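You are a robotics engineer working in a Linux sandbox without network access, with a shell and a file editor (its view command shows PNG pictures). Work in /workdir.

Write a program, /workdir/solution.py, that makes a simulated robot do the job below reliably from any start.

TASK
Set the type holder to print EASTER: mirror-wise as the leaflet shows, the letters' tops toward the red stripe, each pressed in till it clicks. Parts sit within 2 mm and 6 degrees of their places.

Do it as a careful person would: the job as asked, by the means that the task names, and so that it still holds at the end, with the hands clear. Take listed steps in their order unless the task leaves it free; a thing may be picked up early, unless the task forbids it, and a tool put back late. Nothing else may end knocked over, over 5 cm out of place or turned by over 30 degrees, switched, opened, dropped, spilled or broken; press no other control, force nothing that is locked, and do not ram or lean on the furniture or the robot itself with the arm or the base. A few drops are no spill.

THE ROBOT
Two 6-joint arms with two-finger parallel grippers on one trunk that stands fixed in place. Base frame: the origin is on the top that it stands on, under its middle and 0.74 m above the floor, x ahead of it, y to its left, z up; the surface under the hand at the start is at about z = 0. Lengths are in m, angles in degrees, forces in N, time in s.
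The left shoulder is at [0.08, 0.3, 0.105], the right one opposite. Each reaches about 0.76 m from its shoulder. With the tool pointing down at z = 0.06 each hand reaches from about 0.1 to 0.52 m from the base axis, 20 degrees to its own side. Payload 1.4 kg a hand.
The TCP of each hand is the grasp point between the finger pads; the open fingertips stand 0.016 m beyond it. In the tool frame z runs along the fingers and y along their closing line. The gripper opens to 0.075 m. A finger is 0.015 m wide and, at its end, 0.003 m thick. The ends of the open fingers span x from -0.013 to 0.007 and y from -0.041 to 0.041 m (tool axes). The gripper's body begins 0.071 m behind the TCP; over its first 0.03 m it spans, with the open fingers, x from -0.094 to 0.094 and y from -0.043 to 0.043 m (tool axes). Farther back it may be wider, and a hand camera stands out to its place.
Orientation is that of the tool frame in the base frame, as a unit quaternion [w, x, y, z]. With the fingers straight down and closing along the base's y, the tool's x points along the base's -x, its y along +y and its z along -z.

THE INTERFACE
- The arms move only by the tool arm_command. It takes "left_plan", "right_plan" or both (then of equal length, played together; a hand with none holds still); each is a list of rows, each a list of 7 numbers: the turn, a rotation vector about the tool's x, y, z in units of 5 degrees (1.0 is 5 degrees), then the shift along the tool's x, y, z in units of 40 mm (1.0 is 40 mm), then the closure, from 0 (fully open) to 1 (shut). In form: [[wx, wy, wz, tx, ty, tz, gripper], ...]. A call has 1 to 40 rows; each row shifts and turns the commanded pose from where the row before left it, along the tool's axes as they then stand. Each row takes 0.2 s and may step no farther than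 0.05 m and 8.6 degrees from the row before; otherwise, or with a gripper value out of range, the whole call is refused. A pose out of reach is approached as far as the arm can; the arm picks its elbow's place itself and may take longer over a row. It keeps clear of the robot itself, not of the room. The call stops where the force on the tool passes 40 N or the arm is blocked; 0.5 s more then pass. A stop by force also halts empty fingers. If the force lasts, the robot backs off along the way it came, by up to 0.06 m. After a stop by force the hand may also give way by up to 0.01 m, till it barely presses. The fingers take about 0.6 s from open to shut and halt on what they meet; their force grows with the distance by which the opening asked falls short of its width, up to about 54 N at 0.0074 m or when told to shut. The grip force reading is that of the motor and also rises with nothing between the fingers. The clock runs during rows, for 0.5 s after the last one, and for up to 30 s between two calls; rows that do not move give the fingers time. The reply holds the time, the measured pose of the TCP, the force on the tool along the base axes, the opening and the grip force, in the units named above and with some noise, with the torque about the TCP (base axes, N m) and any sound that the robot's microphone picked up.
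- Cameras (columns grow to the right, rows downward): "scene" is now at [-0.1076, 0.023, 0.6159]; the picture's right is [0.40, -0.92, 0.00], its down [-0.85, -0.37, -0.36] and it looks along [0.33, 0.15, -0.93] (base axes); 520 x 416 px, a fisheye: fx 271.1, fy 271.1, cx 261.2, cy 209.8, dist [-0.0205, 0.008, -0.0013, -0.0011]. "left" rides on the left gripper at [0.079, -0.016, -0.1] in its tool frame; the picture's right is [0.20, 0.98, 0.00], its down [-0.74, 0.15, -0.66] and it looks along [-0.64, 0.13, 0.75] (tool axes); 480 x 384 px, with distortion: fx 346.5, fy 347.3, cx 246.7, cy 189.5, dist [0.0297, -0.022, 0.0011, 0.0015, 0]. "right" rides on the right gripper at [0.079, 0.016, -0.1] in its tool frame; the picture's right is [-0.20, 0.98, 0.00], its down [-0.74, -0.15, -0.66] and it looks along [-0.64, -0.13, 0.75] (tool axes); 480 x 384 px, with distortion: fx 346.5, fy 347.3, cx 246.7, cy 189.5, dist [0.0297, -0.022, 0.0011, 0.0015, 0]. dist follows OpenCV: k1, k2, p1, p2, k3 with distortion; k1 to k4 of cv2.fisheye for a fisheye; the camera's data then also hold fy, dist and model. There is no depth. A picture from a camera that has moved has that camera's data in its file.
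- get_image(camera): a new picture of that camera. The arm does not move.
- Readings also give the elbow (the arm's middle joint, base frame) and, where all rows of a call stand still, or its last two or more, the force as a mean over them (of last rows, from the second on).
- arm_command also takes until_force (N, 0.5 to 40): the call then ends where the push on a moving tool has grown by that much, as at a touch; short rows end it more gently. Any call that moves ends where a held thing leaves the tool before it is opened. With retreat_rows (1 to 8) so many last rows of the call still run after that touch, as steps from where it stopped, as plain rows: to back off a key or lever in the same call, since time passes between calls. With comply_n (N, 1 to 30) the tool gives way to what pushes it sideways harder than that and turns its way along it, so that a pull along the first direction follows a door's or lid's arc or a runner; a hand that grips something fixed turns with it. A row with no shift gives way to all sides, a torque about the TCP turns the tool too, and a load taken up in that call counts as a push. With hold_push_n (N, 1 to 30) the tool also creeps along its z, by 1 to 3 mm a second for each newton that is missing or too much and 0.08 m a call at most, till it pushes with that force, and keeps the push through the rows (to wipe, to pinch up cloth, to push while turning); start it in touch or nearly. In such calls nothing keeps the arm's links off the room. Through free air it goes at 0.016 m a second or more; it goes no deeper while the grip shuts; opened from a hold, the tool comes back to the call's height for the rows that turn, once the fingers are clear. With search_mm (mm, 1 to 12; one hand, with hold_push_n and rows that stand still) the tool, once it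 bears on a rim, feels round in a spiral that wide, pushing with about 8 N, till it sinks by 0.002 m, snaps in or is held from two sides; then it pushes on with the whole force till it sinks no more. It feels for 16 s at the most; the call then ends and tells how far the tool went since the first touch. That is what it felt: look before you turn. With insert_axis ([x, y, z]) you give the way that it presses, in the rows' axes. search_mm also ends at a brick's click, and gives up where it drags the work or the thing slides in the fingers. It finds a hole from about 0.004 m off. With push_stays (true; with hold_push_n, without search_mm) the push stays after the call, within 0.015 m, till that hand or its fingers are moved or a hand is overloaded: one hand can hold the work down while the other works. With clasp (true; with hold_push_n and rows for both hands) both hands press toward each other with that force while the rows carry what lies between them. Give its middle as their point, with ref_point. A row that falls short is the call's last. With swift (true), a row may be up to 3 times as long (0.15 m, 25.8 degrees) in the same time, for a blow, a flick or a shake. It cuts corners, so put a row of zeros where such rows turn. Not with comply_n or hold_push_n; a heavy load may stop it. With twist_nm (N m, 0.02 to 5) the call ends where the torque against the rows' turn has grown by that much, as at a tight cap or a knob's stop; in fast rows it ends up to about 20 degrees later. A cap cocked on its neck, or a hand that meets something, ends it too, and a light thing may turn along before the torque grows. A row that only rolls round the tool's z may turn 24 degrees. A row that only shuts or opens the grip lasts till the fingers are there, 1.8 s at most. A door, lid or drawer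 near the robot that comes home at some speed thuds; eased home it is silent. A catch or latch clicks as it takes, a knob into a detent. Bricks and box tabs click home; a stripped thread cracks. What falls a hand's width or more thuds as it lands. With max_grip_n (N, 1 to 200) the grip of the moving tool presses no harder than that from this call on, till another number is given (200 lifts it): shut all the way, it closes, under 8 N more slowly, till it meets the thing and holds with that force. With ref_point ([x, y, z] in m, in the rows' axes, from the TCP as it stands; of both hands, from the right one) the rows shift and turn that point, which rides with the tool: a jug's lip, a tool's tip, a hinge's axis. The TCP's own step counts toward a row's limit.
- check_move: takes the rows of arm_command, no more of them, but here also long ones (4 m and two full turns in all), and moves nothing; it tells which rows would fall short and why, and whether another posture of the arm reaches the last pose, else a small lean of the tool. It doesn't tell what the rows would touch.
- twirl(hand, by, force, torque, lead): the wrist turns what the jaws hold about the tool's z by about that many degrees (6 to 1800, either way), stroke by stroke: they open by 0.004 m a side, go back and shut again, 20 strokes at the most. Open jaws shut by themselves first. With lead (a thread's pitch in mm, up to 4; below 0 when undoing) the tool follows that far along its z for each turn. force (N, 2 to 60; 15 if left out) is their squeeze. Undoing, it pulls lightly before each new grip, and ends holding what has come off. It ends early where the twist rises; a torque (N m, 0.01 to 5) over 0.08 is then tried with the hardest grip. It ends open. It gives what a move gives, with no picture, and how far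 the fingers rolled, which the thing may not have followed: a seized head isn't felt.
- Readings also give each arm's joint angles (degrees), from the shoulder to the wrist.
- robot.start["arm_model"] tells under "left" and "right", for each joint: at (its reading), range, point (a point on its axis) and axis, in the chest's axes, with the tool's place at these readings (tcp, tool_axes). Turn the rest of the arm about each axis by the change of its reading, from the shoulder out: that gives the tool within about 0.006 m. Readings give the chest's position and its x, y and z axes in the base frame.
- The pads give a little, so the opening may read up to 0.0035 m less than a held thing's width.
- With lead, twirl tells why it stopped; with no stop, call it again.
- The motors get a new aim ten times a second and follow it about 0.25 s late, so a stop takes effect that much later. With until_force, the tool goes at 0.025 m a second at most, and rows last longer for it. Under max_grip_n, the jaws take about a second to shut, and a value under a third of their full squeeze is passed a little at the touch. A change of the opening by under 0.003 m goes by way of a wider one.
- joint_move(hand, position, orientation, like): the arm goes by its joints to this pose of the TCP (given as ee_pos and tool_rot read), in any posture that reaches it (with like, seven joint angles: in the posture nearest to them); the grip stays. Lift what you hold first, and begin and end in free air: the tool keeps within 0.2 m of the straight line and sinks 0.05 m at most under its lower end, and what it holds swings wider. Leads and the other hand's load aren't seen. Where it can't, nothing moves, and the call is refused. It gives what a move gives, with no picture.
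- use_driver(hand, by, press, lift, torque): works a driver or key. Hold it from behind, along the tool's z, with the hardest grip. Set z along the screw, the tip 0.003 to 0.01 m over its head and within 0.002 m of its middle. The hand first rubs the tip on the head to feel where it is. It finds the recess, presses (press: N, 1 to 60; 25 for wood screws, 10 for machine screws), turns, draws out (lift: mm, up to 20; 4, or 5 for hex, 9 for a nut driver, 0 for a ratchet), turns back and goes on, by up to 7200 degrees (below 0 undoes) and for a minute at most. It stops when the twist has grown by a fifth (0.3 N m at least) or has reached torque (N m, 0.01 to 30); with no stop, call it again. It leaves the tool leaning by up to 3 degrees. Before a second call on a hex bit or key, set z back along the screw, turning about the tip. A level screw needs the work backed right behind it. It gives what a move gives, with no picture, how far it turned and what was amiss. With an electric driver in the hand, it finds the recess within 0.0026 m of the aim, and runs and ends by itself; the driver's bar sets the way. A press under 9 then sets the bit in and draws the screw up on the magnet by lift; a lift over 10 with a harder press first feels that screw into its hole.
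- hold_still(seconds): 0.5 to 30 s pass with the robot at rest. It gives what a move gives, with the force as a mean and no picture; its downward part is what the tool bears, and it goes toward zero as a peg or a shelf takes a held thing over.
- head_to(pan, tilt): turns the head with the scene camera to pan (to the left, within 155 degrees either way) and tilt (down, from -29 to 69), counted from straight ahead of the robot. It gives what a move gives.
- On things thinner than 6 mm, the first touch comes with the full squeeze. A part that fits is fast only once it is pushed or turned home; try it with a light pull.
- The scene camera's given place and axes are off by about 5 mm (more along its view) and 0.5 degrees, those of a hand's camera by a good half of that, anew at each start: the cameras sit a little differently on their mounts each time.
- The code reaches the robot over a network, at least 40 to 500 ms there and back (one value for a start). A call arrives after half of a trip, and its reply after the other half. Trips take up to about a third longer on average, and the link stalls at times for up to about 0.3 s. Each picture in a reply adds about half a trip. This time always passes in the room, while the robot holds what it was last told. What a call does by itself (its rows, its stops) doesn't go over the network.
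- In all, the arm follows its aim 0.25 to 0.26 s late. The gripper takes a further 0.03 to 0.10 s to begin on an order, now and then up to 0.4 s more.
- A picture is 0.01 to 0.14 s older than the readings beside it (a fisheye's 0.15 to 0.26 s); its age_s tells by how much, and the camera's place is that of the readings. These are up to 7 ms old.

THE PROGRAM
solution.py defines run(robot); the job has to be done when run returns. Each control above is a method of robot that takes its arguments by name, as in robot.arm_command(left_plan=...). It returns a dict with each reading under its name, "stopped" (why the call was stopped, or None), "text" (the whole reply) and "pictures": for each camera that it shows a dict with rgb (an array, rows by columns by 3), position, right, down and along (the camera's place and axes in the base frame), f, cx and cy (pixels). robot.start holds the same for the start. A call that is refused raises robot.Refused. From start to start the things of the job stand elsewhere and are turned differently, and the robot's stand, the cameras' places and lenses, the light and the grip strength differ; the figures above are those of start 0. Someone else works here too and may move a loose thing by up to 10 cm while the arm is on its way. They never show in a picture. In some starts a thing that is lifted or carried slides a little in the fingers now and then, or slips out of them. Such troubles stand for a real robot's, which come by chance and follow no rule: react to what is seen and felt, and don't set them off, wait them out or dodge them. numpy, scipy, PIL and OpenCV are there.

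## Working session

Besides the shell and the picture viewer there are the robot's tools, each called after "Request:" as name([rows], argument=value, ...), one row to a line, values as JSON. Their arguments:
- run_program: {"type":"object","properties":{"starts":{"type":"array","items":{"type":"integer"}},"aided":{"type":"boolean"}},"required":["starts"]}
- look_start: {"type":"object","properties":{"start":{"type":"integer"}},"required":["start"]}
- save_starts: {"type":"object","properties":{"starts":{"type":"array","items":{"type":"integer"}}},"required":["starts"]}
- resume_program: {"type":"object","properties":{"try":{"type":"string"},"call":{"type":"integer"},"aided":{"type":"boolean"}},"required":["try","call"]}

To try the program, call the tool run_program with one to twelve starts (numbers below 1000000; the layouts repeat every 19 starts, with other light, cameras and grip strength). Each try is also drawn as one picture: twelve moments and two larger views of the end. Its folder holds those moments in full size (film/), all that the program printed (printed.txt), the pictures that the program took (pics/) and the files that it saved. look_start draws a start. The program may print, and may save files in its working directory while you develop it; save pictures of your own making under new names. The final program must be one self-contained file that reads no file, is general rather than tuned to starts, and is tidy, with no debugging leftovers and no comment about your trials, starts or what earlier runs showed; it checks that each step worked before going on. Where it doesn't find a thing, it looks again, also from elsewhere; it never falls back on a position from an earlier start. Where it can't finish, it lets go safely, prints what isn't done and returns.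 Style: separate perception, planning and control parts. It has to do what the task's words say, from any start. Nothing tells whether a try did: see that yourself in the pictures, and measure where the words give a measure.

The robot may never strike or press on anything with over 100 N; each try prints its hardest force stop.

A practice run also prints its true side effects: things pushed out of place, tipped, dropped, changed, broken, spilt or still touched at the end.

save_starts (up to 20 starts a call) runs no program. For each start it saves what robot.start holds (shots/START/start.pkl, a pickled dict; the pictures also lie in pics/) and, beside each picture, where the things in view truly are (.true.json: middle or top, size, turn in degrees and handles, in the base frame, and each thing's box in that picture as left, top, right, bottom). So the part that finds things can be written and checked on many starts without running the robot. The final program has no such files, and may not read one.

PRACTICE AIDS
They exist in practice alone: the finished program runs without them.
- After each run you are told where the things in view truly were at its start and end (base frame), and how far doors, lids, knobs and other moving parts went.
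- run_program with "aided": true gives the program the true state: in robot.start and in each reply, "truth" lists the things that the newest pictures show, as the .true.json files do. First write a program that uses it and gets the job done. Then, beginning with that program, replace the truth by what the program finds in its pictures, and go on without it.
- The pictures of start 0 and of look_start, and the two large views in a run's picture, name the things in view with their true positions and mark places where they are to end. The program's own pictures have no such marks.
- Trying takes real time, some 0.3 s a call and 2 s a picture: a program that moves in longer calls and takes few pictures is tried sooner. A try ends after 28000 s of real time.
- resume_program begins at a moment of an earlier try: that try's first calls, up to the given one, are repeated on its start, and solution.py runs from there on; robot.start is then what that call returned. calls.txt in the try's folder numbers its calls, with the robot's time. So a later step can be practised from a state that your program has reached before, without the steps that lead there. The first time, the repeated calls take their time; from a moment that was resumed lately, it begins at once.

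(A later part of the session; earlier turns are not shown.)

View /workdir/view/m.png

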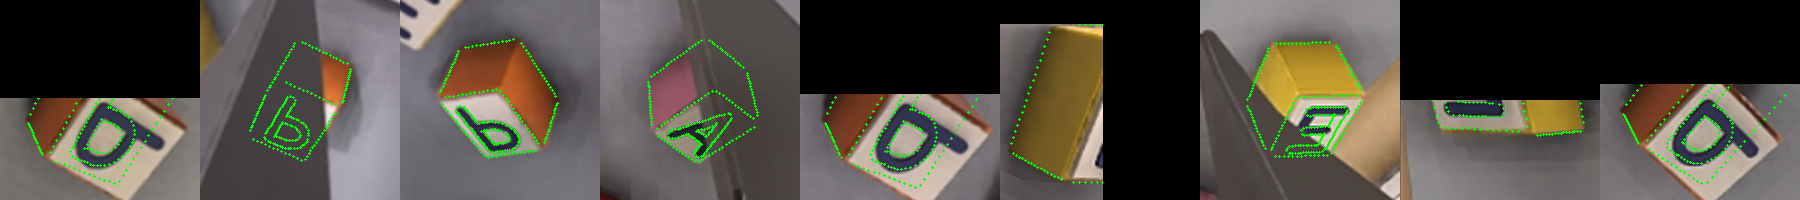

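```bash
cd /workdir; ls; ls dev; cat dev/p1_geometry.py
```

```text
dev
pics
runs
shots
solution.py
start0
view
cal.pkl
cam0.py
common.py
e1.py
e2.py
e3.py
e4.py
lib0.py
lib1.py
m1.py
mont.py
p1_geometry.py
p2_models.py
p3_perception.py
t1.py
t2.py
t3.py
t4.py
t5.py
t6.py
t7.py
tri.py
import functools
import itertools
from dataclasses import dataclass, field

import cv2
import numpy as np
from scipy import ndimage
from scipy.optimize import least_squares
from scipy.spatial.transform import Rotation

# ======================================================================================
# Geometry. Poses are 4 x 4 matrices, lengths are in m and angles in degrees.
# ======================================================================================

MM = 0.001
X, Y, Z = np.eye(3)


def unit(vectors):
    vectors = np.asarray(vectors, float)
    return vectors / np.maximum(np.linalg.norm(vectors, axis=-1, keepdims=True), 1e-12)


def pose_of(rotation=np.eye(3), position=(0, 0, 0)):
    pose = np.eye(4)
    pose[:3, :3], pose[:3, 3] = rotation, position
    return pose


def shift(offset):
    return pose_of(position=offset)


def turn(axis, degrees, about=(0, 0, 0)):
    rotation = cv2.Rodrigues(np.radians(degrees) * np.asarray(axis, float))[0]
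    return pose_of(rotation, about - rotation @ np.asarray(about, float))


def inverse(pose):
    return pose_of(pose[:3, :3].T, -pose[:3, :3].T @ pose[:3, 3])


def apply(pose, points):
    return np.asarray(points, float) @ pose[:3, :3].T + pose[:3, 3]


def twist_pose(twist):
    """The pose for a rotation vector (radians) and a shift."""
    return pose_of(cv2.Rodrigues(np.array(twist[:3], float))[0], twist[3:6])


def pose_twist(pose):
    return np.r_[Rotation.from_matrix(pose[:3, :3]).as_rotvec(), pose[:3, 3]]


def pose_gap(first, second):
    """Distance and angle between two poses."""
    twist = pose_twist(inverse(first) @ second)
    return np.linalg.norm(twist[3:]), np.degrees(np.linalg.norm(twist[:3]))


def angle_about(axis, start, end):
    """The turn about axis that brings start nearest to end."""
    across = start @ end - (start @ axis) * (end @ axis)
    return np.degrees(np.arctan2(np.linalg.det([axis, start, end]), across))


def wrap(degrees):
    return (degrees + 180) % 360 - 180


class Kinematics:
    """One arm: a turntable, three parallel joints and a two-axis wrist."""

    def __init__(self, model, chest):
        self.moving = [i for i, axis in enumerate(model["axis"]) if np.any(axis)]
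        self.at = np.array(model["at"])[self.moving]
        self.limits = np.array(model["range"])[self.moving]
        self.points = apply(chest, np.array(model["point"])[self.moving])
        self.axes = unit(np.array(model["axis"])[self.moving]) @ chest[:3, :3].T
        rotation = Rotation.from_matrix(np.array(model["tool_axes"]).T).as_matrix()
        self.tool = chest @ pose_of(rotation, model["tcp"])
        self.wrist = self.points[5] + self.axes[5] * ((self.points[4] - self.points[5]) @ self.axes[5])

    def links(self, joints):
        """How far each link has moved from the model's posture."""
        steps = (turn(*joint) for joint in zip(self.axes, joints - self.at, self.points))
        return list(itertools.accumulate(steps, np.matmul))

    def forward(self, joints):
        return self.links(joints)[-1] @ self.tool

    def solve(self, tool):
        """The joint angles for a pose of the tool, elbow up, or None if it is too far off."""
        points, axes, normal = self.points, self.axes, self.axes[1]
        motion = tool @ inverse(self.tool)
        swing = angle_about(axes[0], self.wrist - points[0], apply(motion, self.wrist) - points[0])
        motion = turn(axes[0], -swing, points[0]) @ motion
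        roll_axis = motion[:3, :3] @ axes[5]
        pitch = angle_about(normal, axes[5], roll_axis)
        pitched = turn(normal, pitch)[:3, :3]
        bend = angle_about(pitched @ axes[4], pitched @ axes[5], roll_axis)
        rest = turn(axes[4], -bend)[:3, :3] @ pitched.T @ motion[:3, :3]
        roll = angle_about(axes[5], axes[4], rest @ axes[4])

        span = apply(motion, self.wrist) + pitched @ (points[3] - self.wrist) - points[1]
        upper, fore = points[2] - points[1], points[3] - points[2]
        a, b, c = (np.linalg.norm(side) for side in (upper, fore, span))
        if not abs(a - b) < c < a + b:
            return None
        elbow = np.degrees(np.arccos((c * c - a * a - b * b) / (2 * a * b)))
        elbow -= angle_about(normal, upper, fore)
        shoulder = angle_about(normal, upper + turn(normal, elbow)[:3, :3] @ fore, span)
        return wrap(self.at + [swing, shoulder, elbow, pitch - shoulder - elbow, bend, roll])

    def margin(self, tool):
        """How many degrees the joint nearest to its end has left at a pose of the tool."""
        joints = self.solve(tool)
        if joints is None:
            return -90.0
        return min(np.min(joints - self.limits[:, 0]), np.min(self.limits[:, 1] - joints))


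def tool_pose(position, yaw, pitch=0.0):
    """Fingers down; the hand's camera looks toward yaw, and the more steeply with more pitch."""
    return shift(position) @ turn(Z, yaw) @ turn(Y, 180 + pitch)
```

```bash
cd /workdir; cat dev/p2_models.py
```

```text
# ======================================================================================
# The shapes of the things and of the hand.
# ======================================================================================


@dataclass
class Edges:
    """Points on an object's edges; cue names the picture channel that rises toward inward."""

    points: np.ndarray
    along: np.ndarray
    inward: np.ndarray
    cue: np.ndarray

    def __add__(self, other):
        return Edges(*(np.concatenate(pair) for pair in zip(vars(self).values(), vars(other).values())))

    def __getitem__(self, chosen):
        return Edges(*(values[chosen] for values in vars(self).values()))


def line_edges(start, end, inward, cue, spacing=1.5 * MM, trim=1.0 * MM):
    start, end = np.asarray(start, float), np.asarray(end, float)
    length, along = np.linalg.norm(end - start), unit(end - start)
    steps = np.linspace(trim, length - trim, max(2, int(length / spacing)))
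    count = (len(steps), 1)
    return Edges(start + steps[:, None] * along, np.tile(along, count), np.tile(inward, count),
                 np.full(len(steps), cue, "U8"))


def rectangle_edges(centre, half_size, cue, sign=1, spacing=1.5 * MM):
    """A level rectangle whose cue is higher inside (sign 1) or outside (sign -1)."""
    corners = centre + np.array([[1, 1, 0], [-1, 1, 0], [-1, -1, 0], [1, -1, 0]]) * [*half_size, 0]
    sides = [line_edges(a, b, sign * unit(centre - (a + b) / 2), cue, spacing)
             for a, b in zip(corners, np.roll(corners, -1, 0))]
    return sum(sides[1:], sides[0])


def box_corners(low, high):
    return np.array(list(itertools.product(*zip(low, high))), float)


# The holder's frame: origin in the middle of its top, y toward the red stripe, z up.
WORD = "EASTER"
HOLDER_HALF = np.array([95, 28]) * MM
HOLDER_HEIGHT = 22 * MM
BOARD_THICKNESS = 6 * MM
BOARD_MIDDLE = np.array([0, 25]) * MM
BOARD_HALF = np.array([280, 120]) * MM
HOLDER_TOP = BOARD_THICKNESS + HOLDER_HEIGHT
SLOT_HALF = np.array([11.4, 14.4]) * MM
SLOT_DEPTH = 8 * MM
STRIPE_MIDDLE = np.array([0, 21.6, 0.1]) * MM
STRIPE_HALF = np.array([81, 3.5]) * MM
# Type is set from right to left, so that its print reads from left to right.
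SLOT_MIDDLES = np.array([[27 * MM * ((len(WORD) - 1) / 2 - i), 0, 0] for i in range(len(WORD))])

STRIPE_EDGES = rectangle_edges(STRIPE_MIDDLE, STRIPE_HALF, "red", spacing=2 * MM)
HOLDER_EDGES = sum((rectangle_edges(middle, SLOT_HALF, "light", -1, 2.5 * MM) for middle in SLOT_MIDDLES),
                   STRIPE_EDGES + rectangle_edges(np.zeros(3), HOLDER_HALF, "light", spacing=2.5 * MM))

# A block's frame: origin in its middle, y toward the letter's top, z out of the letter's face.
BLOCK_HALF = np.array([11, 14, 13.5]) * MM
BODY_BOX = (-BLOCK_HALF, np.array([11, 14, 10.55]) * MM)
PAD_BOX = (np.array([-10, -13, 10.55]) * MM, np.array([10, 13, 12.85]) * MM)
GLYPH_TOP = 13.65 * MM
STROKE_RADIUS = 1.4 * MM
BODY_ROUNDING = 0.5 * MM
BLOCK_CORNERS = box_corners(-BLOCK_HALF, BLOCK_HALF)
# The six ways to rest, upright first.
RESTING = [np.eye(4), turn(Y, 90), turn(Y, -90), turn(X, 90), turn(X, -90), turn(Y, 180)]
# Body colours as log(red / green) and log(green / blue). Y and P are spare letters.
BODY_CHROMA = {"E": (0.17, 0.90), "A": (0.42, -0.14), "S": (-0.35, -0.30), "T": (-0.50, 0.63),
               "R": (0.25, -0.43), "Y": (0.88, 0.05), "P": (0.57, 0.57)}


def arc(centre, radii, start, end):
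    angles = np.radians(np.linspace(start, end, 20))
    return [tuple(point) for point in centre + radii * np.c_[np.cos(angles), np.sin(angles)]]


# The middle lines of the mirrored letters, in mm.
GLYPHS = {
    "E": [[(-5, 9), (5, 9), (5, -9), (-5, -9)], [(5, 0), (-3.3, 0)]],
    "A": [[(-6.5, -9), (0, 9), (6.5, -9)], [(-4.5, -3.5), (4.5, -3.5)]],
    "S": [arc((0, 4.5), (5.1, 4.5), 152, -90) + arc((0, -4.5), (5.1, 4.5), 90, 332)[1:]],
    "T": [[(-6.3, 9), (6.3, 9)], [(0, 9), (0, -9)]],
    "R": [[(5, -9), (5, 9)] + arc((-0.3, 4.2), (5.2, 4.8), 90, 270) + [(5, -0.6)], [(0, -0.6), (-6, -9)]],
    "Y": [[(-6, 9), (0, 0), (6, 9)], [(0, 0), (0, -9)]],
    "P": [[(5, -9), (5, 9)] + arc((-0.3, 4), (5.2, 5), 90, 270) + [(5, -1)]],
}
TURNABLE = "S"  # reads the same after half a turn


def stroke_offsets(letter, points):
    """The way from the nearest middle line of a letter to each point."""
    lines = [np.array(stroke) * MM for stroke in GLYPHS[letter]]
    starts = np.concatenate([line[:-1] for line in lines])
    runs = np.concatenate([np.diff(line, axis=0) for line in lines])
    offsets = points[:, None] - starts
    offsets = offsets - np.clip(np.sum(offsets * runs, 2) / np.sum(runs * runs, 1), 0, 1)[..., None] * runs
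    return offsets[np.arange(len(points)), np.argmin(np.linalg.norm(offsets, axis=2), 1)]


def face_grid(step):
    xs, ys = (np.arange(step / 2 - half, half, step) for half in PAD_BOX[1][:2])
    return np.stack(np.meshgrid(xs, ys), -1)


@functools.cache
def glyph_face(letter):
    """Points all over the letter's face, and which of them are on the letter."""
    points = face_grid(0.8 * MM).reshape(-1, 2)
    inked = np.linalg.norm(stroke_offsets(letter, points), axis=1) < STROKE_RADIUS
    return np.c_[points, np.full(len(points), GLYPH_TOP - 0.5 * MM)], inked


@functools.cache
def glyph_outline(letter):
    """Points on a letter's outline and their outward normals."""
    grid = face_grid(0.1 * MM)
    inked = np.linalg.norm(stroke_offsets(letter, grid.reshape(-1, 2)), axis=1) < STROKE_RADIUS
    contours = cv2.findContours(inked.reshape(grid.shape[:2]).astype(np.uint8), cv2.RETR_LIST,
                                cv2.CHAIN_APPROX_NONE)[0]
    columns, rows = np.concatenate([contour[::9, 0] for contour in contours]).T
    offsets = stroke_offsets(letter, grid[rows, columns])
    points = grid[rows, columns] - offsets + STROKE_RADIUS * unit(offsets)
    return np.pad(points, ((0, 0), (0, 1))), np.pad(unit(offsets), ((0, 0), (0, 1)))


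def face_shown(pose):
    """The cosine of the angle under which a camera sees the letter of a block at this pose."""
    return unit(inverse(pose)[:3, 3] - GLYPH_TOP * Z)[2]


def block_edges(letter, pose):
    """The edges of a block that a camera sees; pose is the block's in the camera's frame."""
    eye, sides = inverse(pose)[:3, 3], []
    middle, half = np.mean(BODY_BOX, 0), (BODY_BOX[1] - BODY_BOX[0]) / 2
    for along, first, second in ((X, Y, Z), (Y, X, Z), (Z, X, Y)):
        for a, b in itertools.product((first, -first), (second, -second)):
            point = middle + (a + b) * half
            faces = (eye - point) @ a > 0, (eye - point) @ b > 0
            if faces[0] != faces[1] and not (faces[1] and b[2] > 0):
                outward = unit(np.cross(along, eye - point))
                outward *= np.sign(outward @ (a + b))
                point = point + BODY_ROUNDING * (outward - a - b)
                sides.append(line_edges(point - along * half, point + along * half, -outward, letter, trim=2 * MM))
    if face_shown(pose) > 0.25:
        half = PAD_BOX[1]
        for outward, along in ((X, Y), (-X, Y), (Y, X), (-Y, X)):
            top, foot = (outward + Z) * half, outward * half + Z * PAD_BOX[0]
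            facing = unit(eye - top) @ outward
            if facing > 0.15:
                sides.append(line_edges(foot - along * half, foot + along * half, outward, letter))
            elif facing < 0:
                sides.append(line_edges(top - along * half, top + along * half, -outward, "light"))
        points, normals = glyph_outline(letter)
        heights = np.where(normals @ eye > 0, half[2], GLYPH_TOP)
        sides.append(Edges(points + heights[:, None] * Z, np.cross(normals, Z), -normals,
                           np.full(len(points), "dark", "U8")))
    return sum(sides[1:], sides[0])


def half_height(pose):
    """How far a block at this pose reaches below its middle."""
    return np.abs(pose[2, :3]) @ BLOCK_HALF


def floor_height(holder, points):
    """The height of the table, the board or the holder under each point."""
    local = apply(inverse(holder), points)[..., :2]
    on_board = np.all(np.abs(local - BOARD_MIDDLE) < BOARD_HALF, -1)
    return BOARD_THICKNESS * on_board + HOLDER_HEIGHT * np.all(np.abs(local) < HOLDER_HALF, -1)


def seated_pose(holder, slot):
    return holder @ shift(SLOT_MIDDLES[slot] + (BLOCK_HALF[2] - SLOT_DEPTH) * Z)


# A finger as cross-sections (z, least x, most x, inner y, outer y), y counted from its pad.
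FINGER_SECTIONS = np.array([[16, -6, 7, 0, 3], [8, -13, 7, 0, 4], [-11, -36, 7, 0, 7.5],
                            [-48, -85, 8, 3, 27], [-62, -90, 8, 5, 27]]) * MM
FINGER_TIP = FINGER_SECTIONS[0, 0]
FINGER_APEX = np.array([6.5, 1.7, 15.8]) * MM  # the point of a finger that its camera sees outermost
FULL_OPENING = 75 * MM
HAND_BODY = (np.array([-92, -70, -100]) * MM, np.array([10, 70, -62]) * MM)


def finger_parts(opening):
    """The corners of convex pieces that make up both fingers, in the tool's frame."""
    parts = []
    for side in (1, -1):
        rings = [[[x, side * (opening / 2 + y), z] for x in (back, front) for y in (inner, outer)]
                 for z, back, front, inner, outer in FINGER_SECTIONS]
        parts += [np.array(lower + upper) for lower, upper in zip(rings, rings[1:])]
    return parts
```

```bash
cd /workdir; cat dev/p3_perception.py
```

```text
# ======================================================================================
# Perception.
# ======================================================================================


class View:
    """One picture, with its lens, its colour channels and the pixels that something hides."""

    def __init__(self, picture, white=(0.04, 0.03)):
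        self.white = np.array(white, np.float32)
        self.rgb = picture["rgb"].astype(np.float32)
        axes = np.array([picture[name] for name in ("right", "down", "along")]).T
        self.read_pose = pose_of(Rotation.from_matrix(axes).as_matrix(), picture["position"])
        self.focal = np.array([picture["f"], picture.get("fy", picture["f"])])
        self.centre = np.array([picture["cx"], picture["cy"]])
        self.dist = np.array(picture.get("dist", np.zeros(5)), float)
        self.fisheye = picture.get("model") == "fisheye"
        self.hidden = np.ones(self.rgb.shape[:2], np.uint8)
        self.hidden[3:-3, 3:-3] = 0
        self.channels = {}

    def project(self, points):
        """Pixels of points that are given in the camera's frame."""
        flat = points[..., :2] / np.maximum(points[..., 2:], 0.01)
        squared = np.sum(flat * flat, -1, keepdims=True)
        if self.fisheye:
            radius = np.sqrt(squared) + 1e-9
            angle = np.arctan(radius)
            flat = flat * angle * np.polyval([*self.dist[::-1], 1], angle ** 2) / radius
        else:
            k1, k2, p1, p2, k3 = self.dist
            squared = np.minimum(squared, 1.5)
            tangential = 2 * flat * (flat @ [p2, p1])[..., None] + squared * [p2, p1]
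            flat = flat * np.polyval([k3, k2, k1, 1], squared) + tangential
        return flat * self.focal + self.centre

    def rays(self, pixels):
        """Directions of pixels in the camera's frame."""
        flat = ((np.asarray(pixels, float) - self.centre) / self.focal).reshape(-1, 1, 2)
        undistort = cv2.fisheye.undistortPoints if self.fisheye else cv2.undistortPoints
        flat = undistort(flat, np.eye(3), self.dist).reshape(-1, 2)
        return unit(np.c_[flat, np.ones(len(flat))])

    def on_level(self, camera, pixels, height):
        """Where the rays of pixels meet a level plane, for a camera at this pose."""
        rays = self.rays(pixels) @ camera[:3, :3].T
        return camera[:3, 3] + rays * ((height - camera[2, 3]) / np.minimum(rays[:, 2:], -1e-3))

    def outline(self, points, grow=0):
        """The mask of a convex body with these corners (camera frame), grown by some pixels."""
        mask = np.zeros_like(self.hidden)
        hull = cv2.convexHull(np.round(np.clip(self.project(points), -4000, 4000)).astype(np.int32))
        cv2.fillConvexPoly(mask, hull, 1)
        if grow:
            cv2.polylines(mask, [hull], True, 1, 2 * grow)
        return mask

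    def smooth(self):
        return cv2.GaussianBlur(self.rgb, (0, 0), 0.6)

    def chroma(self):
        return -np.diff(np.log(self.smooth + 12), axis=2) - self.white

    def channel(self, cue):
        """An image that is high where the picture is light, dark, red or of a letter's colour."""
        if cue not in self.channels:
            if cue in BODY_CHROMA:
                hue = unit(BODY_CHROMA[cue])
                values = self.chroma @ hue - 0.7 * np.abs(self.chroma @ [-hue[1], hue[0]])
            elif cue == "red":
                values = np.log(self.smooth + 25) @ [1, -0.5, -0.5]
            else:
                values = np.sqrt(self.smooth.mean(2) + 10) * {"light": 0.2, "dark": -0.2}[cue]
            self.channels[cue] = values.astype(np.float32)
        return self.channels[cue]

    def likeness(self, letter):
        """From 0 to 1: whether each pixel has the colour of this letter's body."""
        colour = np.array(BODY_CHROMA[letter])
        hue = unit(colour)
        depth = self.chroma @ hue / np.linalg.norm(colour)
        off_hue = np.degrees(np.abs(np.arctan2(self.chroma @ [-hue[1], hue[0]], self.chroma @ hue)))
        return (np.clip((depth - 0.42) / 0.16, 0, 1) * np.clip((22 - off_hue) / 8, 0, 1)).astype(np.float32)


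def sample(image, pixels):
    """An image's values at pixels that lie between the grid's points."""
    flat = np.asarray(pixels, np.float32).reshape(len(pixels), -1, 2)
    values = cv2.remap(image, flat, None, cv2.INTER_LINEAR, borderMode=cv2.BORDER_REPLICATE)
    return values.reshape(np.shape(pixels)[:-1] + image.shape[2:])


@dataclass
class Fit:
    """A pose in the camera's frame, the share of its edges that were seen, and its information."""

    pose: np.ndarray
    support: float = 0.0
    count: int = 0
    information: np.ndarray = field(default_factory=lambda: np.zeros((6, 6)))


def find_edges(view, edges, pose, reach, hidden):
    """Looks across each visible edge point for the picture's edge, up to reach pixels away."""
    pixels = view.project(apply(pose, edges.points))
    shown = sample(hidden.astype(np.float32), pixels) == 0
    edges, pixels = edges[shown], pixels[shown]
    if not len(pixels):
        return edges, pixels, pixels, np.zeros(0)
    along = unit(view.project(apply(pose, edges.points + 0.1 * MM * edges.along)) - pixels)
    inward = view.project(apply(pose, edges.points + 0.1 * MM * edges.inward)) - pixels
    normals = along[:, ::-1] * [1, -1]
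    normals *= np.sign(np.sum(normals * inward, 1))[:, None]

    steps = np.arange(-reach - 1.5, reach + 1.6, 0.5)
    across = pixels[:, None] + steps[:, None] * normals[:, None]
    profiles = np.zeros(across.shape[:2])
    for cue in set(edges.cue):
        rows = edges.cue == cue
        profiles[rows] = np.mean([sample(view.channel(cue), across[rows] + aside * along[rows, None])
                                  for aside in (-1, 0, 1)], 0)
    rise = profiles[:, 4:] - profiles[:, :-4]
    before, middle, after = rise[:, :-2], rise[:, 1:-1], rise[:, 2:]
    offsets = steps[3:-3]
    peaks = (middle > before) & (middle >= after) & (middle > 0)
    peaks &= sample(hidden.astype(np.float32), across[:, 3:-3]) == 0
    best = np.arange(len(pixels)), np.argmax(peaks * middle * np.exp(-(offsets / reach) ** 2), 1)
    bend = np.minimum(before[best] - 2 * middle[best] + after[best], -1e-6)
    offset = offsets[best[1]] + np.clip(0.25 * (before[best] - after[best]) / bend, -0.25, 0.25)
    strength = peaks[best] * np.clip((middle[best] - 0.02) / 0.1, 0, 1)
    return edges, pixels + offset[:, None] * normals, normals, strength


def fit_edges(view, edges_at, start, spread, reaches, hidden, prior=None):
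    """Moves a pose till the object's edges lie on the picture's.

    edges_at gives the edges for a pose; spread says how far the pose may be from the prior
    (turns and shifts along the object's axes).
    """
    pose, prior = start, start if prior is None else prior
    stiffness = 1 / np.r_[np.radians(spread[:3]), spread[3:]]
    nudges = [twist_pose(1e-5 * axis) for axis in np.eye(6)]
    for reach in reaches:
        edges, found, normals, strength = find_edges(view, edges_at(pose), pose, reach, hidden)
        if np.sum(strength) < 8:
            return Fit(pose)

        def misses(at):
            return np.sum((view.project(apply(at, edges.points)) - found) * normals, 1)

        for scale in reach * np.array([0.6, 0.35, 0.25]):
            miss = misses(pose)
            slopes = np.array([misses(pose @ nudge) - miss for nudge in nudges]).T / 1e-5
            weights = strength / (1 + (miss / scale) ** 2) ** 2 / (1 + scale) ** 2
            information = slopes.T * weights @ slopes
            pull = slopes.T @ (weights * miss) + stiffness ** 2 * pose_twist(inverse(prior) @ pose)
            pose = pose @ twist_pose(-np.linalg.solve(information + np.diag(stiffness ** 2), pull))
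    seen = (np.abs(misses(pose)) < 1) & (strength > 0.2)
    return Fit(pose, seen.mean(), int(seen.sum()), information)


def fit_holder(view, guess, doubt, hidden):
    """The holder's pose in the camera's frame, from a guess that may be off by doubt (m)."""
    spread = np.array([350, 350, 400, 1, 1, 1]) * doubt
    pixels = max(3.0, 2.5 * doubt * view.focal[0] / np.linalg.norm(guess[:3, 3]))
    start = fit_edges(view, lambda _: STRIPE_EDGES, guess, spread, np.geomspace(pixels, 2, 5), hidden).pose
    slides = np.linspace(-1.5, 1.5, 1 + 2 * int(doubt / (3 * MM))) * doubt if doubt > 3 * MM else [0]
    fits = [fit_edges(view, lambda _: HOLDER_EDGES, start @ shift(slide * X), spread,
                      np.geomspace(min(pixels, 10), 1.5, 6), hidden, guess) for slide in slides]
    return max(fits, key=lambda fit: fit.count)


def white_point(view, holder):
    """The chroma of the grey holder, whose pose in the camera's frame is given."""
    rim = np.c_[np.linspace(-1, 1, 60) * 90 * MM, np.full(60, -21 * MM), np.zeros(60)]
    pixels = view.project(apply(holder, rim))
    pixels = pixels[(sample(view.hidden, pixels) == 0) & (sample(view.rgb, pixels).max(1) < 245)]
    return view.white + np.median(sample(view.chroma, pixels), 0) if len(pixels) > 15 else view.white


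def hide_hand(view, tool, opening):
    """Marks the pixels of the hand's own parts; tool is the tool's pose in the camera's frame."""
    for part in finger_parts(opening) + [box_corners(*HAND_BODY)]:
        view.hidden |= view.outline(apply(tool, part), 3)


def locate_tool(view, tool, opening):
    """Corrects the tool's pose in the frame of its camera by the two fingertips, or gives None."""
    apexes = apply(tool, [(FINGER_APEX + opening / 2 * Y) * [1, side, 1] for side in (1, -1)])
    grey = view.channel("dark") - 3 * (view.chroma @ unit([1, 2])).astype(np.float32)
    steps = np.arange(-36, 36.1, 0.5)
    found = []
    for apex in apexes:
        pixel, inner = view.project(np.array([apex, apex - 10 * MM * tool[:3, 2]]))
        ahead = unit(pixel - inner)
        grid = pixel + steps[:, None, None] * ahead + steps[None, :, None] * (ahead[::-1] * [1, -1])
        patch = sample(grey, grid)
        finger, ground = np.percentile(patch[:30], 90), np.median(patch[-40:])
        labels = ndimage.label(patch > (finger + ground) / 2)[0]
        rows, columns = np.nonzero(labels == labels[0, np.argmax(ndimage.uniform_filter1d(patch[0], 15))])
        end = rows >= rows.max() - 3
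        if finger - ground < 0.3 or np.ptp(columns[end]) > 24 or rows.max() > len(steps) - 10:
            return None
        found.append(grid[rows.max(), round(columns[end].mean())])
    solution = least_squares(lambda offset: (view.project(apexes + offset * MM) - found).ravel(), np.zeros(3))
    if np.abs(solution.fun).max() > 2.5 or np.linalg.norm(solution.x) > 12:
        return None
    return shift(solution.x * MM) @ tool


def face_match(view, letter, pose, hidden):
    """The correlation of the picture with the letter as it would look on a block at this pose."""
    points, inked = glyph_face(letter)
    pixels = view.project(apply(pose, points))
    shown = sample(hidden, pixels) == 0
    if face_shown(pose) < 0.2 or min(np.sum(inked & shown), np.sum(~inked & shown)) < 40:
        return 0.0
    return np.corrcoef(sample(view.channel("dark"), pixels[shown]) + 1e-6 * inked[shown], inked[shown])[0, 1]


def body_mask(view, pose, window):
    """The pixels of a window (two slices) that the coloured body of a block would fill."""
    mask = np.zeros(view.hidden[window].shape, np.uint8)
    for box, value in ((BODY_BOX, 1), (PAD_BOX, 0))[:1 + (face_shown(pose) > 0)]:
        corners = view.project(apply(pose, box_corners(*box))) - (window[1].start, window[0].start)
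        cv2.fillConvexPoly(mask, cv2.convexHull(np.round(corners * 8).astype(np.int32)), value, shift=3)
    return mask


def mask_middle(mask):
    moments = cv2.moments(mask)
    return np.array([moments["m10"], moments["m01"]]) / max(moments["m00"], 1e-6)


def fit_block(view, letter, guess, spread, reach, hidden):
    """A block's pose in the camera's frame; spread is in degrees and m, reach in pixels."""
    return fit_edges(view, functools.partial(block_edges, letter), guess, np.repeat(spread, 3),
                     np.geomspace(reach, 1.5, 6), hidden)


@dataclass
class Block:
    """A loose block. From afar only its place is known, and perhaps not its letter."""

    letter: str
    pose: np.ndarray
    exact: bool = False
    read: bool = False
    quality: float = 0.0


def recognise_block(view, camera, holder, letter, blob):
    """The block that explains a blob of its colour in a hand's picture, or None."""
    middle = mask_middle(blob.astype(np.uint8))
    start = view.on_level(camera, middle, 15 * MM)[0]
    floor = floor_height(holder, start)
    radius = int(42 * MM * view.focal[0] / np.linalg.norm(start - camera[:3, 3]))
    window = tuple(slice(max(0, int(at) - radius), int(at) + radius) for at in middle[::-1])
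    shown, observed, to_camera = 1 - view.hidden[window], blob[window].astype(np.uint8), inverse(camera)

    def overlap(pose):
        predicted = body_mask(view, pose, window) & shown
        return np.sum(predicted & observed) / np.sum(predicted | observed)

    guesses = []
    for rest, yaw in itertools.product(range(len(RESTING)), range(0, 360, 10)):
        pose = turn(Z, yaw) @ RESTING[rest]
        height, aim = floor + half_height(pose), middle
        for _ in range(3):
            pose[:3, 3] = view.on_level(camera, aim, height)[0]
            aim = aim + mask_middle(observed) - mask_middle(body_mask(view, to_camera @ pose, window) & shown)
        guess = to_camera @ pose
        guesses.append((overlap(guess) + 0.3 * face_match(view, letter, guess, view.hidden), rest, yaw, guess))

    blocks, tried = [], []
    for _, rest, yaw, guess in sorted(guesses, key=lambda item: -item[0]):
        if any(rest == other and abs(wrap(yaw - at)) < 25 for other, at in tried):
            continue
        tried.append((rest, yaw))
        fit = fit_block(view, letter, guess, (6, 4 * MM), 8, view.hidden)
        match = face_match(view, letter, fit.pose, view.hidden)
        pose = camera @ fit.pose
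        afloat = abs(pose[2, 3] - half_height(pose) - floor_height(holder, pose[:3, 3]))
        quality = overlap(fit.pose) + fit.support + (match - 0.5 if face_shown(fit.pose) > 0.25 else 0)
        if fit.count >= 30 and fit.support > 0.55 and overlap(fit.pose) > 0.55:
            blocks.append(Block(letter, pose, True, match > 0.7, quality - max(0, afloat - 7 * MM) / (50 * MM)))
        if len(tried) == 10 or (blocks and blocks[-1].quality > 2.15):
            break
    return max(blocks, key=lambda block: block.quality, default=None)


def blocks_in_view(view, camera, holder, wanted):
    """The blocks in a hand's picture at whose rough places wanted is true."""
    blocks = []
    for letter in BODY_CHROMA:
        coloured = ndimage.binary_opening((view.likeness(letter) > 0.5) & (view.hidden == 0))
        labels, count = ndimage.label(coloured)
        for label in range(1, count + 1):
            blob = labels == label
            place = view.on_level(camera, mask_middle(blob.astype(np.uint8)), 15 * MM)[0]
            area = blob.sum() * (np.linalg.norm(place - camera[:3, 3]) / view.focal[0]) ** 2
            if 60 * MM * MM < area < 1800 * MM * MM and wanted(letter, place):
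                blocks.append(recognise_block(view, camera, holder, letter, blob))
    return [block for block in blocks if block]
```

```bash
cd /workdir; cat dev/common.py; cat dev/lib1.py; cat dev/t3.py; cat dev/mont.py
```

```text
import sys,pickle,glob,time,json,os
sys.path.insert(0,'/workdir/dev')
for f in sorted(glob.glob('/workdir/dev/p[0-9]_*.py')): exec(compile(open(f).read(),f,'exec'),globals())
from mont import mont
np.set_printoptions(precision=2, suppress=True, linewidth=200)
def toolpose(r,h):
    w=r[h+'_tool_rot']; return pose_of(Rotation.from_quat([*w[1:],w[0]]).as_matrix(),r[h+'_ee_pos'])
def truth_of(start):
    return json.load(open(f'/workdir/shots/{start%19}/pics/000_scene.true.json'))['things']
def true_holder(start):
    t=[t for t in truth_of(start) if t['name']=='type holder'][0]
    return shift([*t['centre'][:2],0.028])@turn(Z,t['yaw'])
def draw(v,pts,I,s=1,col=(0,255,0),r=1):
    for p in v.project(pts): cv2.circle(I,(int(round((p[0]+.5)*s-.5)),int(round((p[1]+.5)*s-.5))),r,col,-1)
def bgr(v,s=1): return cv2.resize(np.clip(v.rgb[:,:,::-1],0,255).astype(np.uint8),None,fx=s,fy=s,interpolation=cv2.INTER_CUBIC)
def tw(T): return pose_twist(T)*[57.3,57.3,57.3,1e3,1e3,1e3]
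import pickle,time
np.set_printoptions(precision=4, suppress=True, linewidth=200)
class Rig:
    def __init__(s,robot):
        s.robot=robot; s.last=robot.start; s.log=[]
        ch=pose_of(np.eye(3),robot.start['chest position'])
        s.K={h:Kinematics(robot.start['arm_model'][h],ch) for h in ('left','right')}
        s.g={'left':0,'right':0}
    def pose(s,h):
        w=s.last[h+'_tool_rot']; return pose_of(Rotation.from_quat([*w[1:],w[0]]).as_matrix(),s.last[h+'_ee_pos'])
    def rows(s,A,B,g,step=0.035,ang=8):
        rv=pose_twist(inverse(A)@B)[:3]
        n=max(1,int(np.ceil(max(np.linalg.norm(B[:3,3]-A[:3,3])/step,np.degrees(np.linalg.norm(rv))/ang))))
        out=[];R=A[:3,:3]
        for i in range(n):
            out.append([float(x) for x in (*(np.degrees(rv/n)/5),*(R.T@(B[:3,3]-A[:3,3])/n/0.04),g)])
            R=R@Rotation.from_rotvec(rv/n).as_matrix()
        return out
    def go(s,h,T,g=None,step=0.035,extra=0,**kw):
        if g is not None: s.g[h]=g
        rows=s.rows(s.pose(h),T,s.g[h],step)+[[0,0,0,0,0,0,s.g[h]]]*extra
        s.last=s.robot.arm_command(**{h+'_plan':rows},**kw)
        dbg('go',h,T[:3,3],'err',pose_twist(inverse(T)@s.pose(h))*[57,57,57,1e3,1e3,1e3],s.last['stopped'],s.last[h+'_contact_force'],[l for l in s.last['text'].split('\n') if not l.startswith(('left_','right_','time','chest','head','left joints','right joints'))])
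        return s.last
    def pic(s,c):
        im=s.robot.get_image(camera=c)['pictures'][c]
        s.log.append((c,{k:v for k,v in s.last.items() if k!='pictures'},im)); return im
    def save(s): pickle.dump((s.robot.start,s.log),open('log.pkl','wb'))
def dbg(*a):
    with open('dbg.txt','a') as f: print(*a,file=f)
from common import *
out=pickle.load(open('dev/cal.pkl','rb'))
for s in (0,12,6,7):
  st=pickle.load(open(f'shots/{s}/start.pkl','rb'))
  for h in ('right','left'):
    k=Kinematics(st['arm_model'][h],shift(st['chest position']))
    D=[o for o in out if o[0]==s and o[1]==h]
    Q=[];CR=[];CT=[];TT=[]
    for _,c,r,im,C,_,_,_ in D:
        v=View(im); T=toolpose(r,h); Q.append(k.solve(T)); CR.append(v.read_pose); CT.append(C); TT.append(T)
    dirs=[np.sign(Q[i]-Q[i-1]) if i else 0*Q[0] for i in range(len(Q))]
    def arms(q):
        L=k.links(q); com=[apply(L[5]@k.tool,[-0.04,0,-0.13])]; g=[]
        for j in range(6):
            p=apply(L[j],k.points[j]); a=L[j][:3,:3]@k.axes[j]
            g.append(np.cross(com[0]-p,-Z)@a)
        return np.array(g)
    G=[arms(q) for q in Q]
    def res(x,use):
        r=[]
        for q,cr,ct,T,d,g in zip(Q,CR,CT,TT,dirs,G):
            dq=x[:6]+use[0]*x[12:18]*g+use[1]*x[18:24]*d
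            pred=twist_pose(use[2]*x[24:30]*[.01745,.01745,.01745,.001,.001,.001])@k.forward(q+dq)@inverse(T)@cr@twist_pose(x[6:12]*[.01745,.01745,.01745,.001,.001,.001])
            F=shift([0,0,0.15])
            r+=list(tw(inverse(pred@F)@ct@F)/[.15,.15,.15,.4,.4,.4])
        return np.r_[r,x/np.r_[[3]*6,[.3]*3,[3]*3,[5]*6,[1]*6,[1]*3,[5]*3]]
    for use in ((0,0,0),(1,0,0),(0,1,0),(1,1,0),(1,1,1)):
        sol=least_squares(res,np.zeros(30),args=(use,)); e=sol.fun[:-30].reshape(-1,6)*[.15,.15,.15,.4,.4,.4]
        print(s,h,use,'rms',np.sqrt((e**2).mean(0)),*(['\n    off',sol.x[:6],'mount',sol.x[6:12],'\n    sag',sol.x[12:18],'bl',sol.x[18:24]] if use==(1,1,0) else []))
import sys,cv2,numpy as np,os
def mont(files,out,cols=3,scale=1.0,label=True):
    ims=[]
    for f in files:
        im=cv2.imread(f) if isinstance(f,str) else f.copy()
        if scale!=1: im=cv2.resize(im,None,fx=scale,fy=scale,interpolation=cv2.INTER_CUBIC if scale>1 else cv2.INTER_AREA)
        if label and isinstance(f,str): cv2.putText(im,os.path.basename(f)[:-4],(3,14),0,0.5,(0,255,255),1)
        ims.append(im)
    h=max(i.shape[0] for i in ims); w=max(i.shape[1] for i in ims)
    ims=[cv2.copyMakeBorder(i,0,h-i.shape[0],0,w-i.shape[1],0) for i in ims]
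    while len(ims)%cols: ims.append(ims[0]*0)
    cv2.imwrite(out,np.vstack([np.hstack(ims[k:k+cols]) for k in range(0,len(ims),cols)]))
if __name__=='__main__':
    mont(sys.argv[4:],sys.argv[1],int(sys.argv[2]),float(sys.argv[3]))
```

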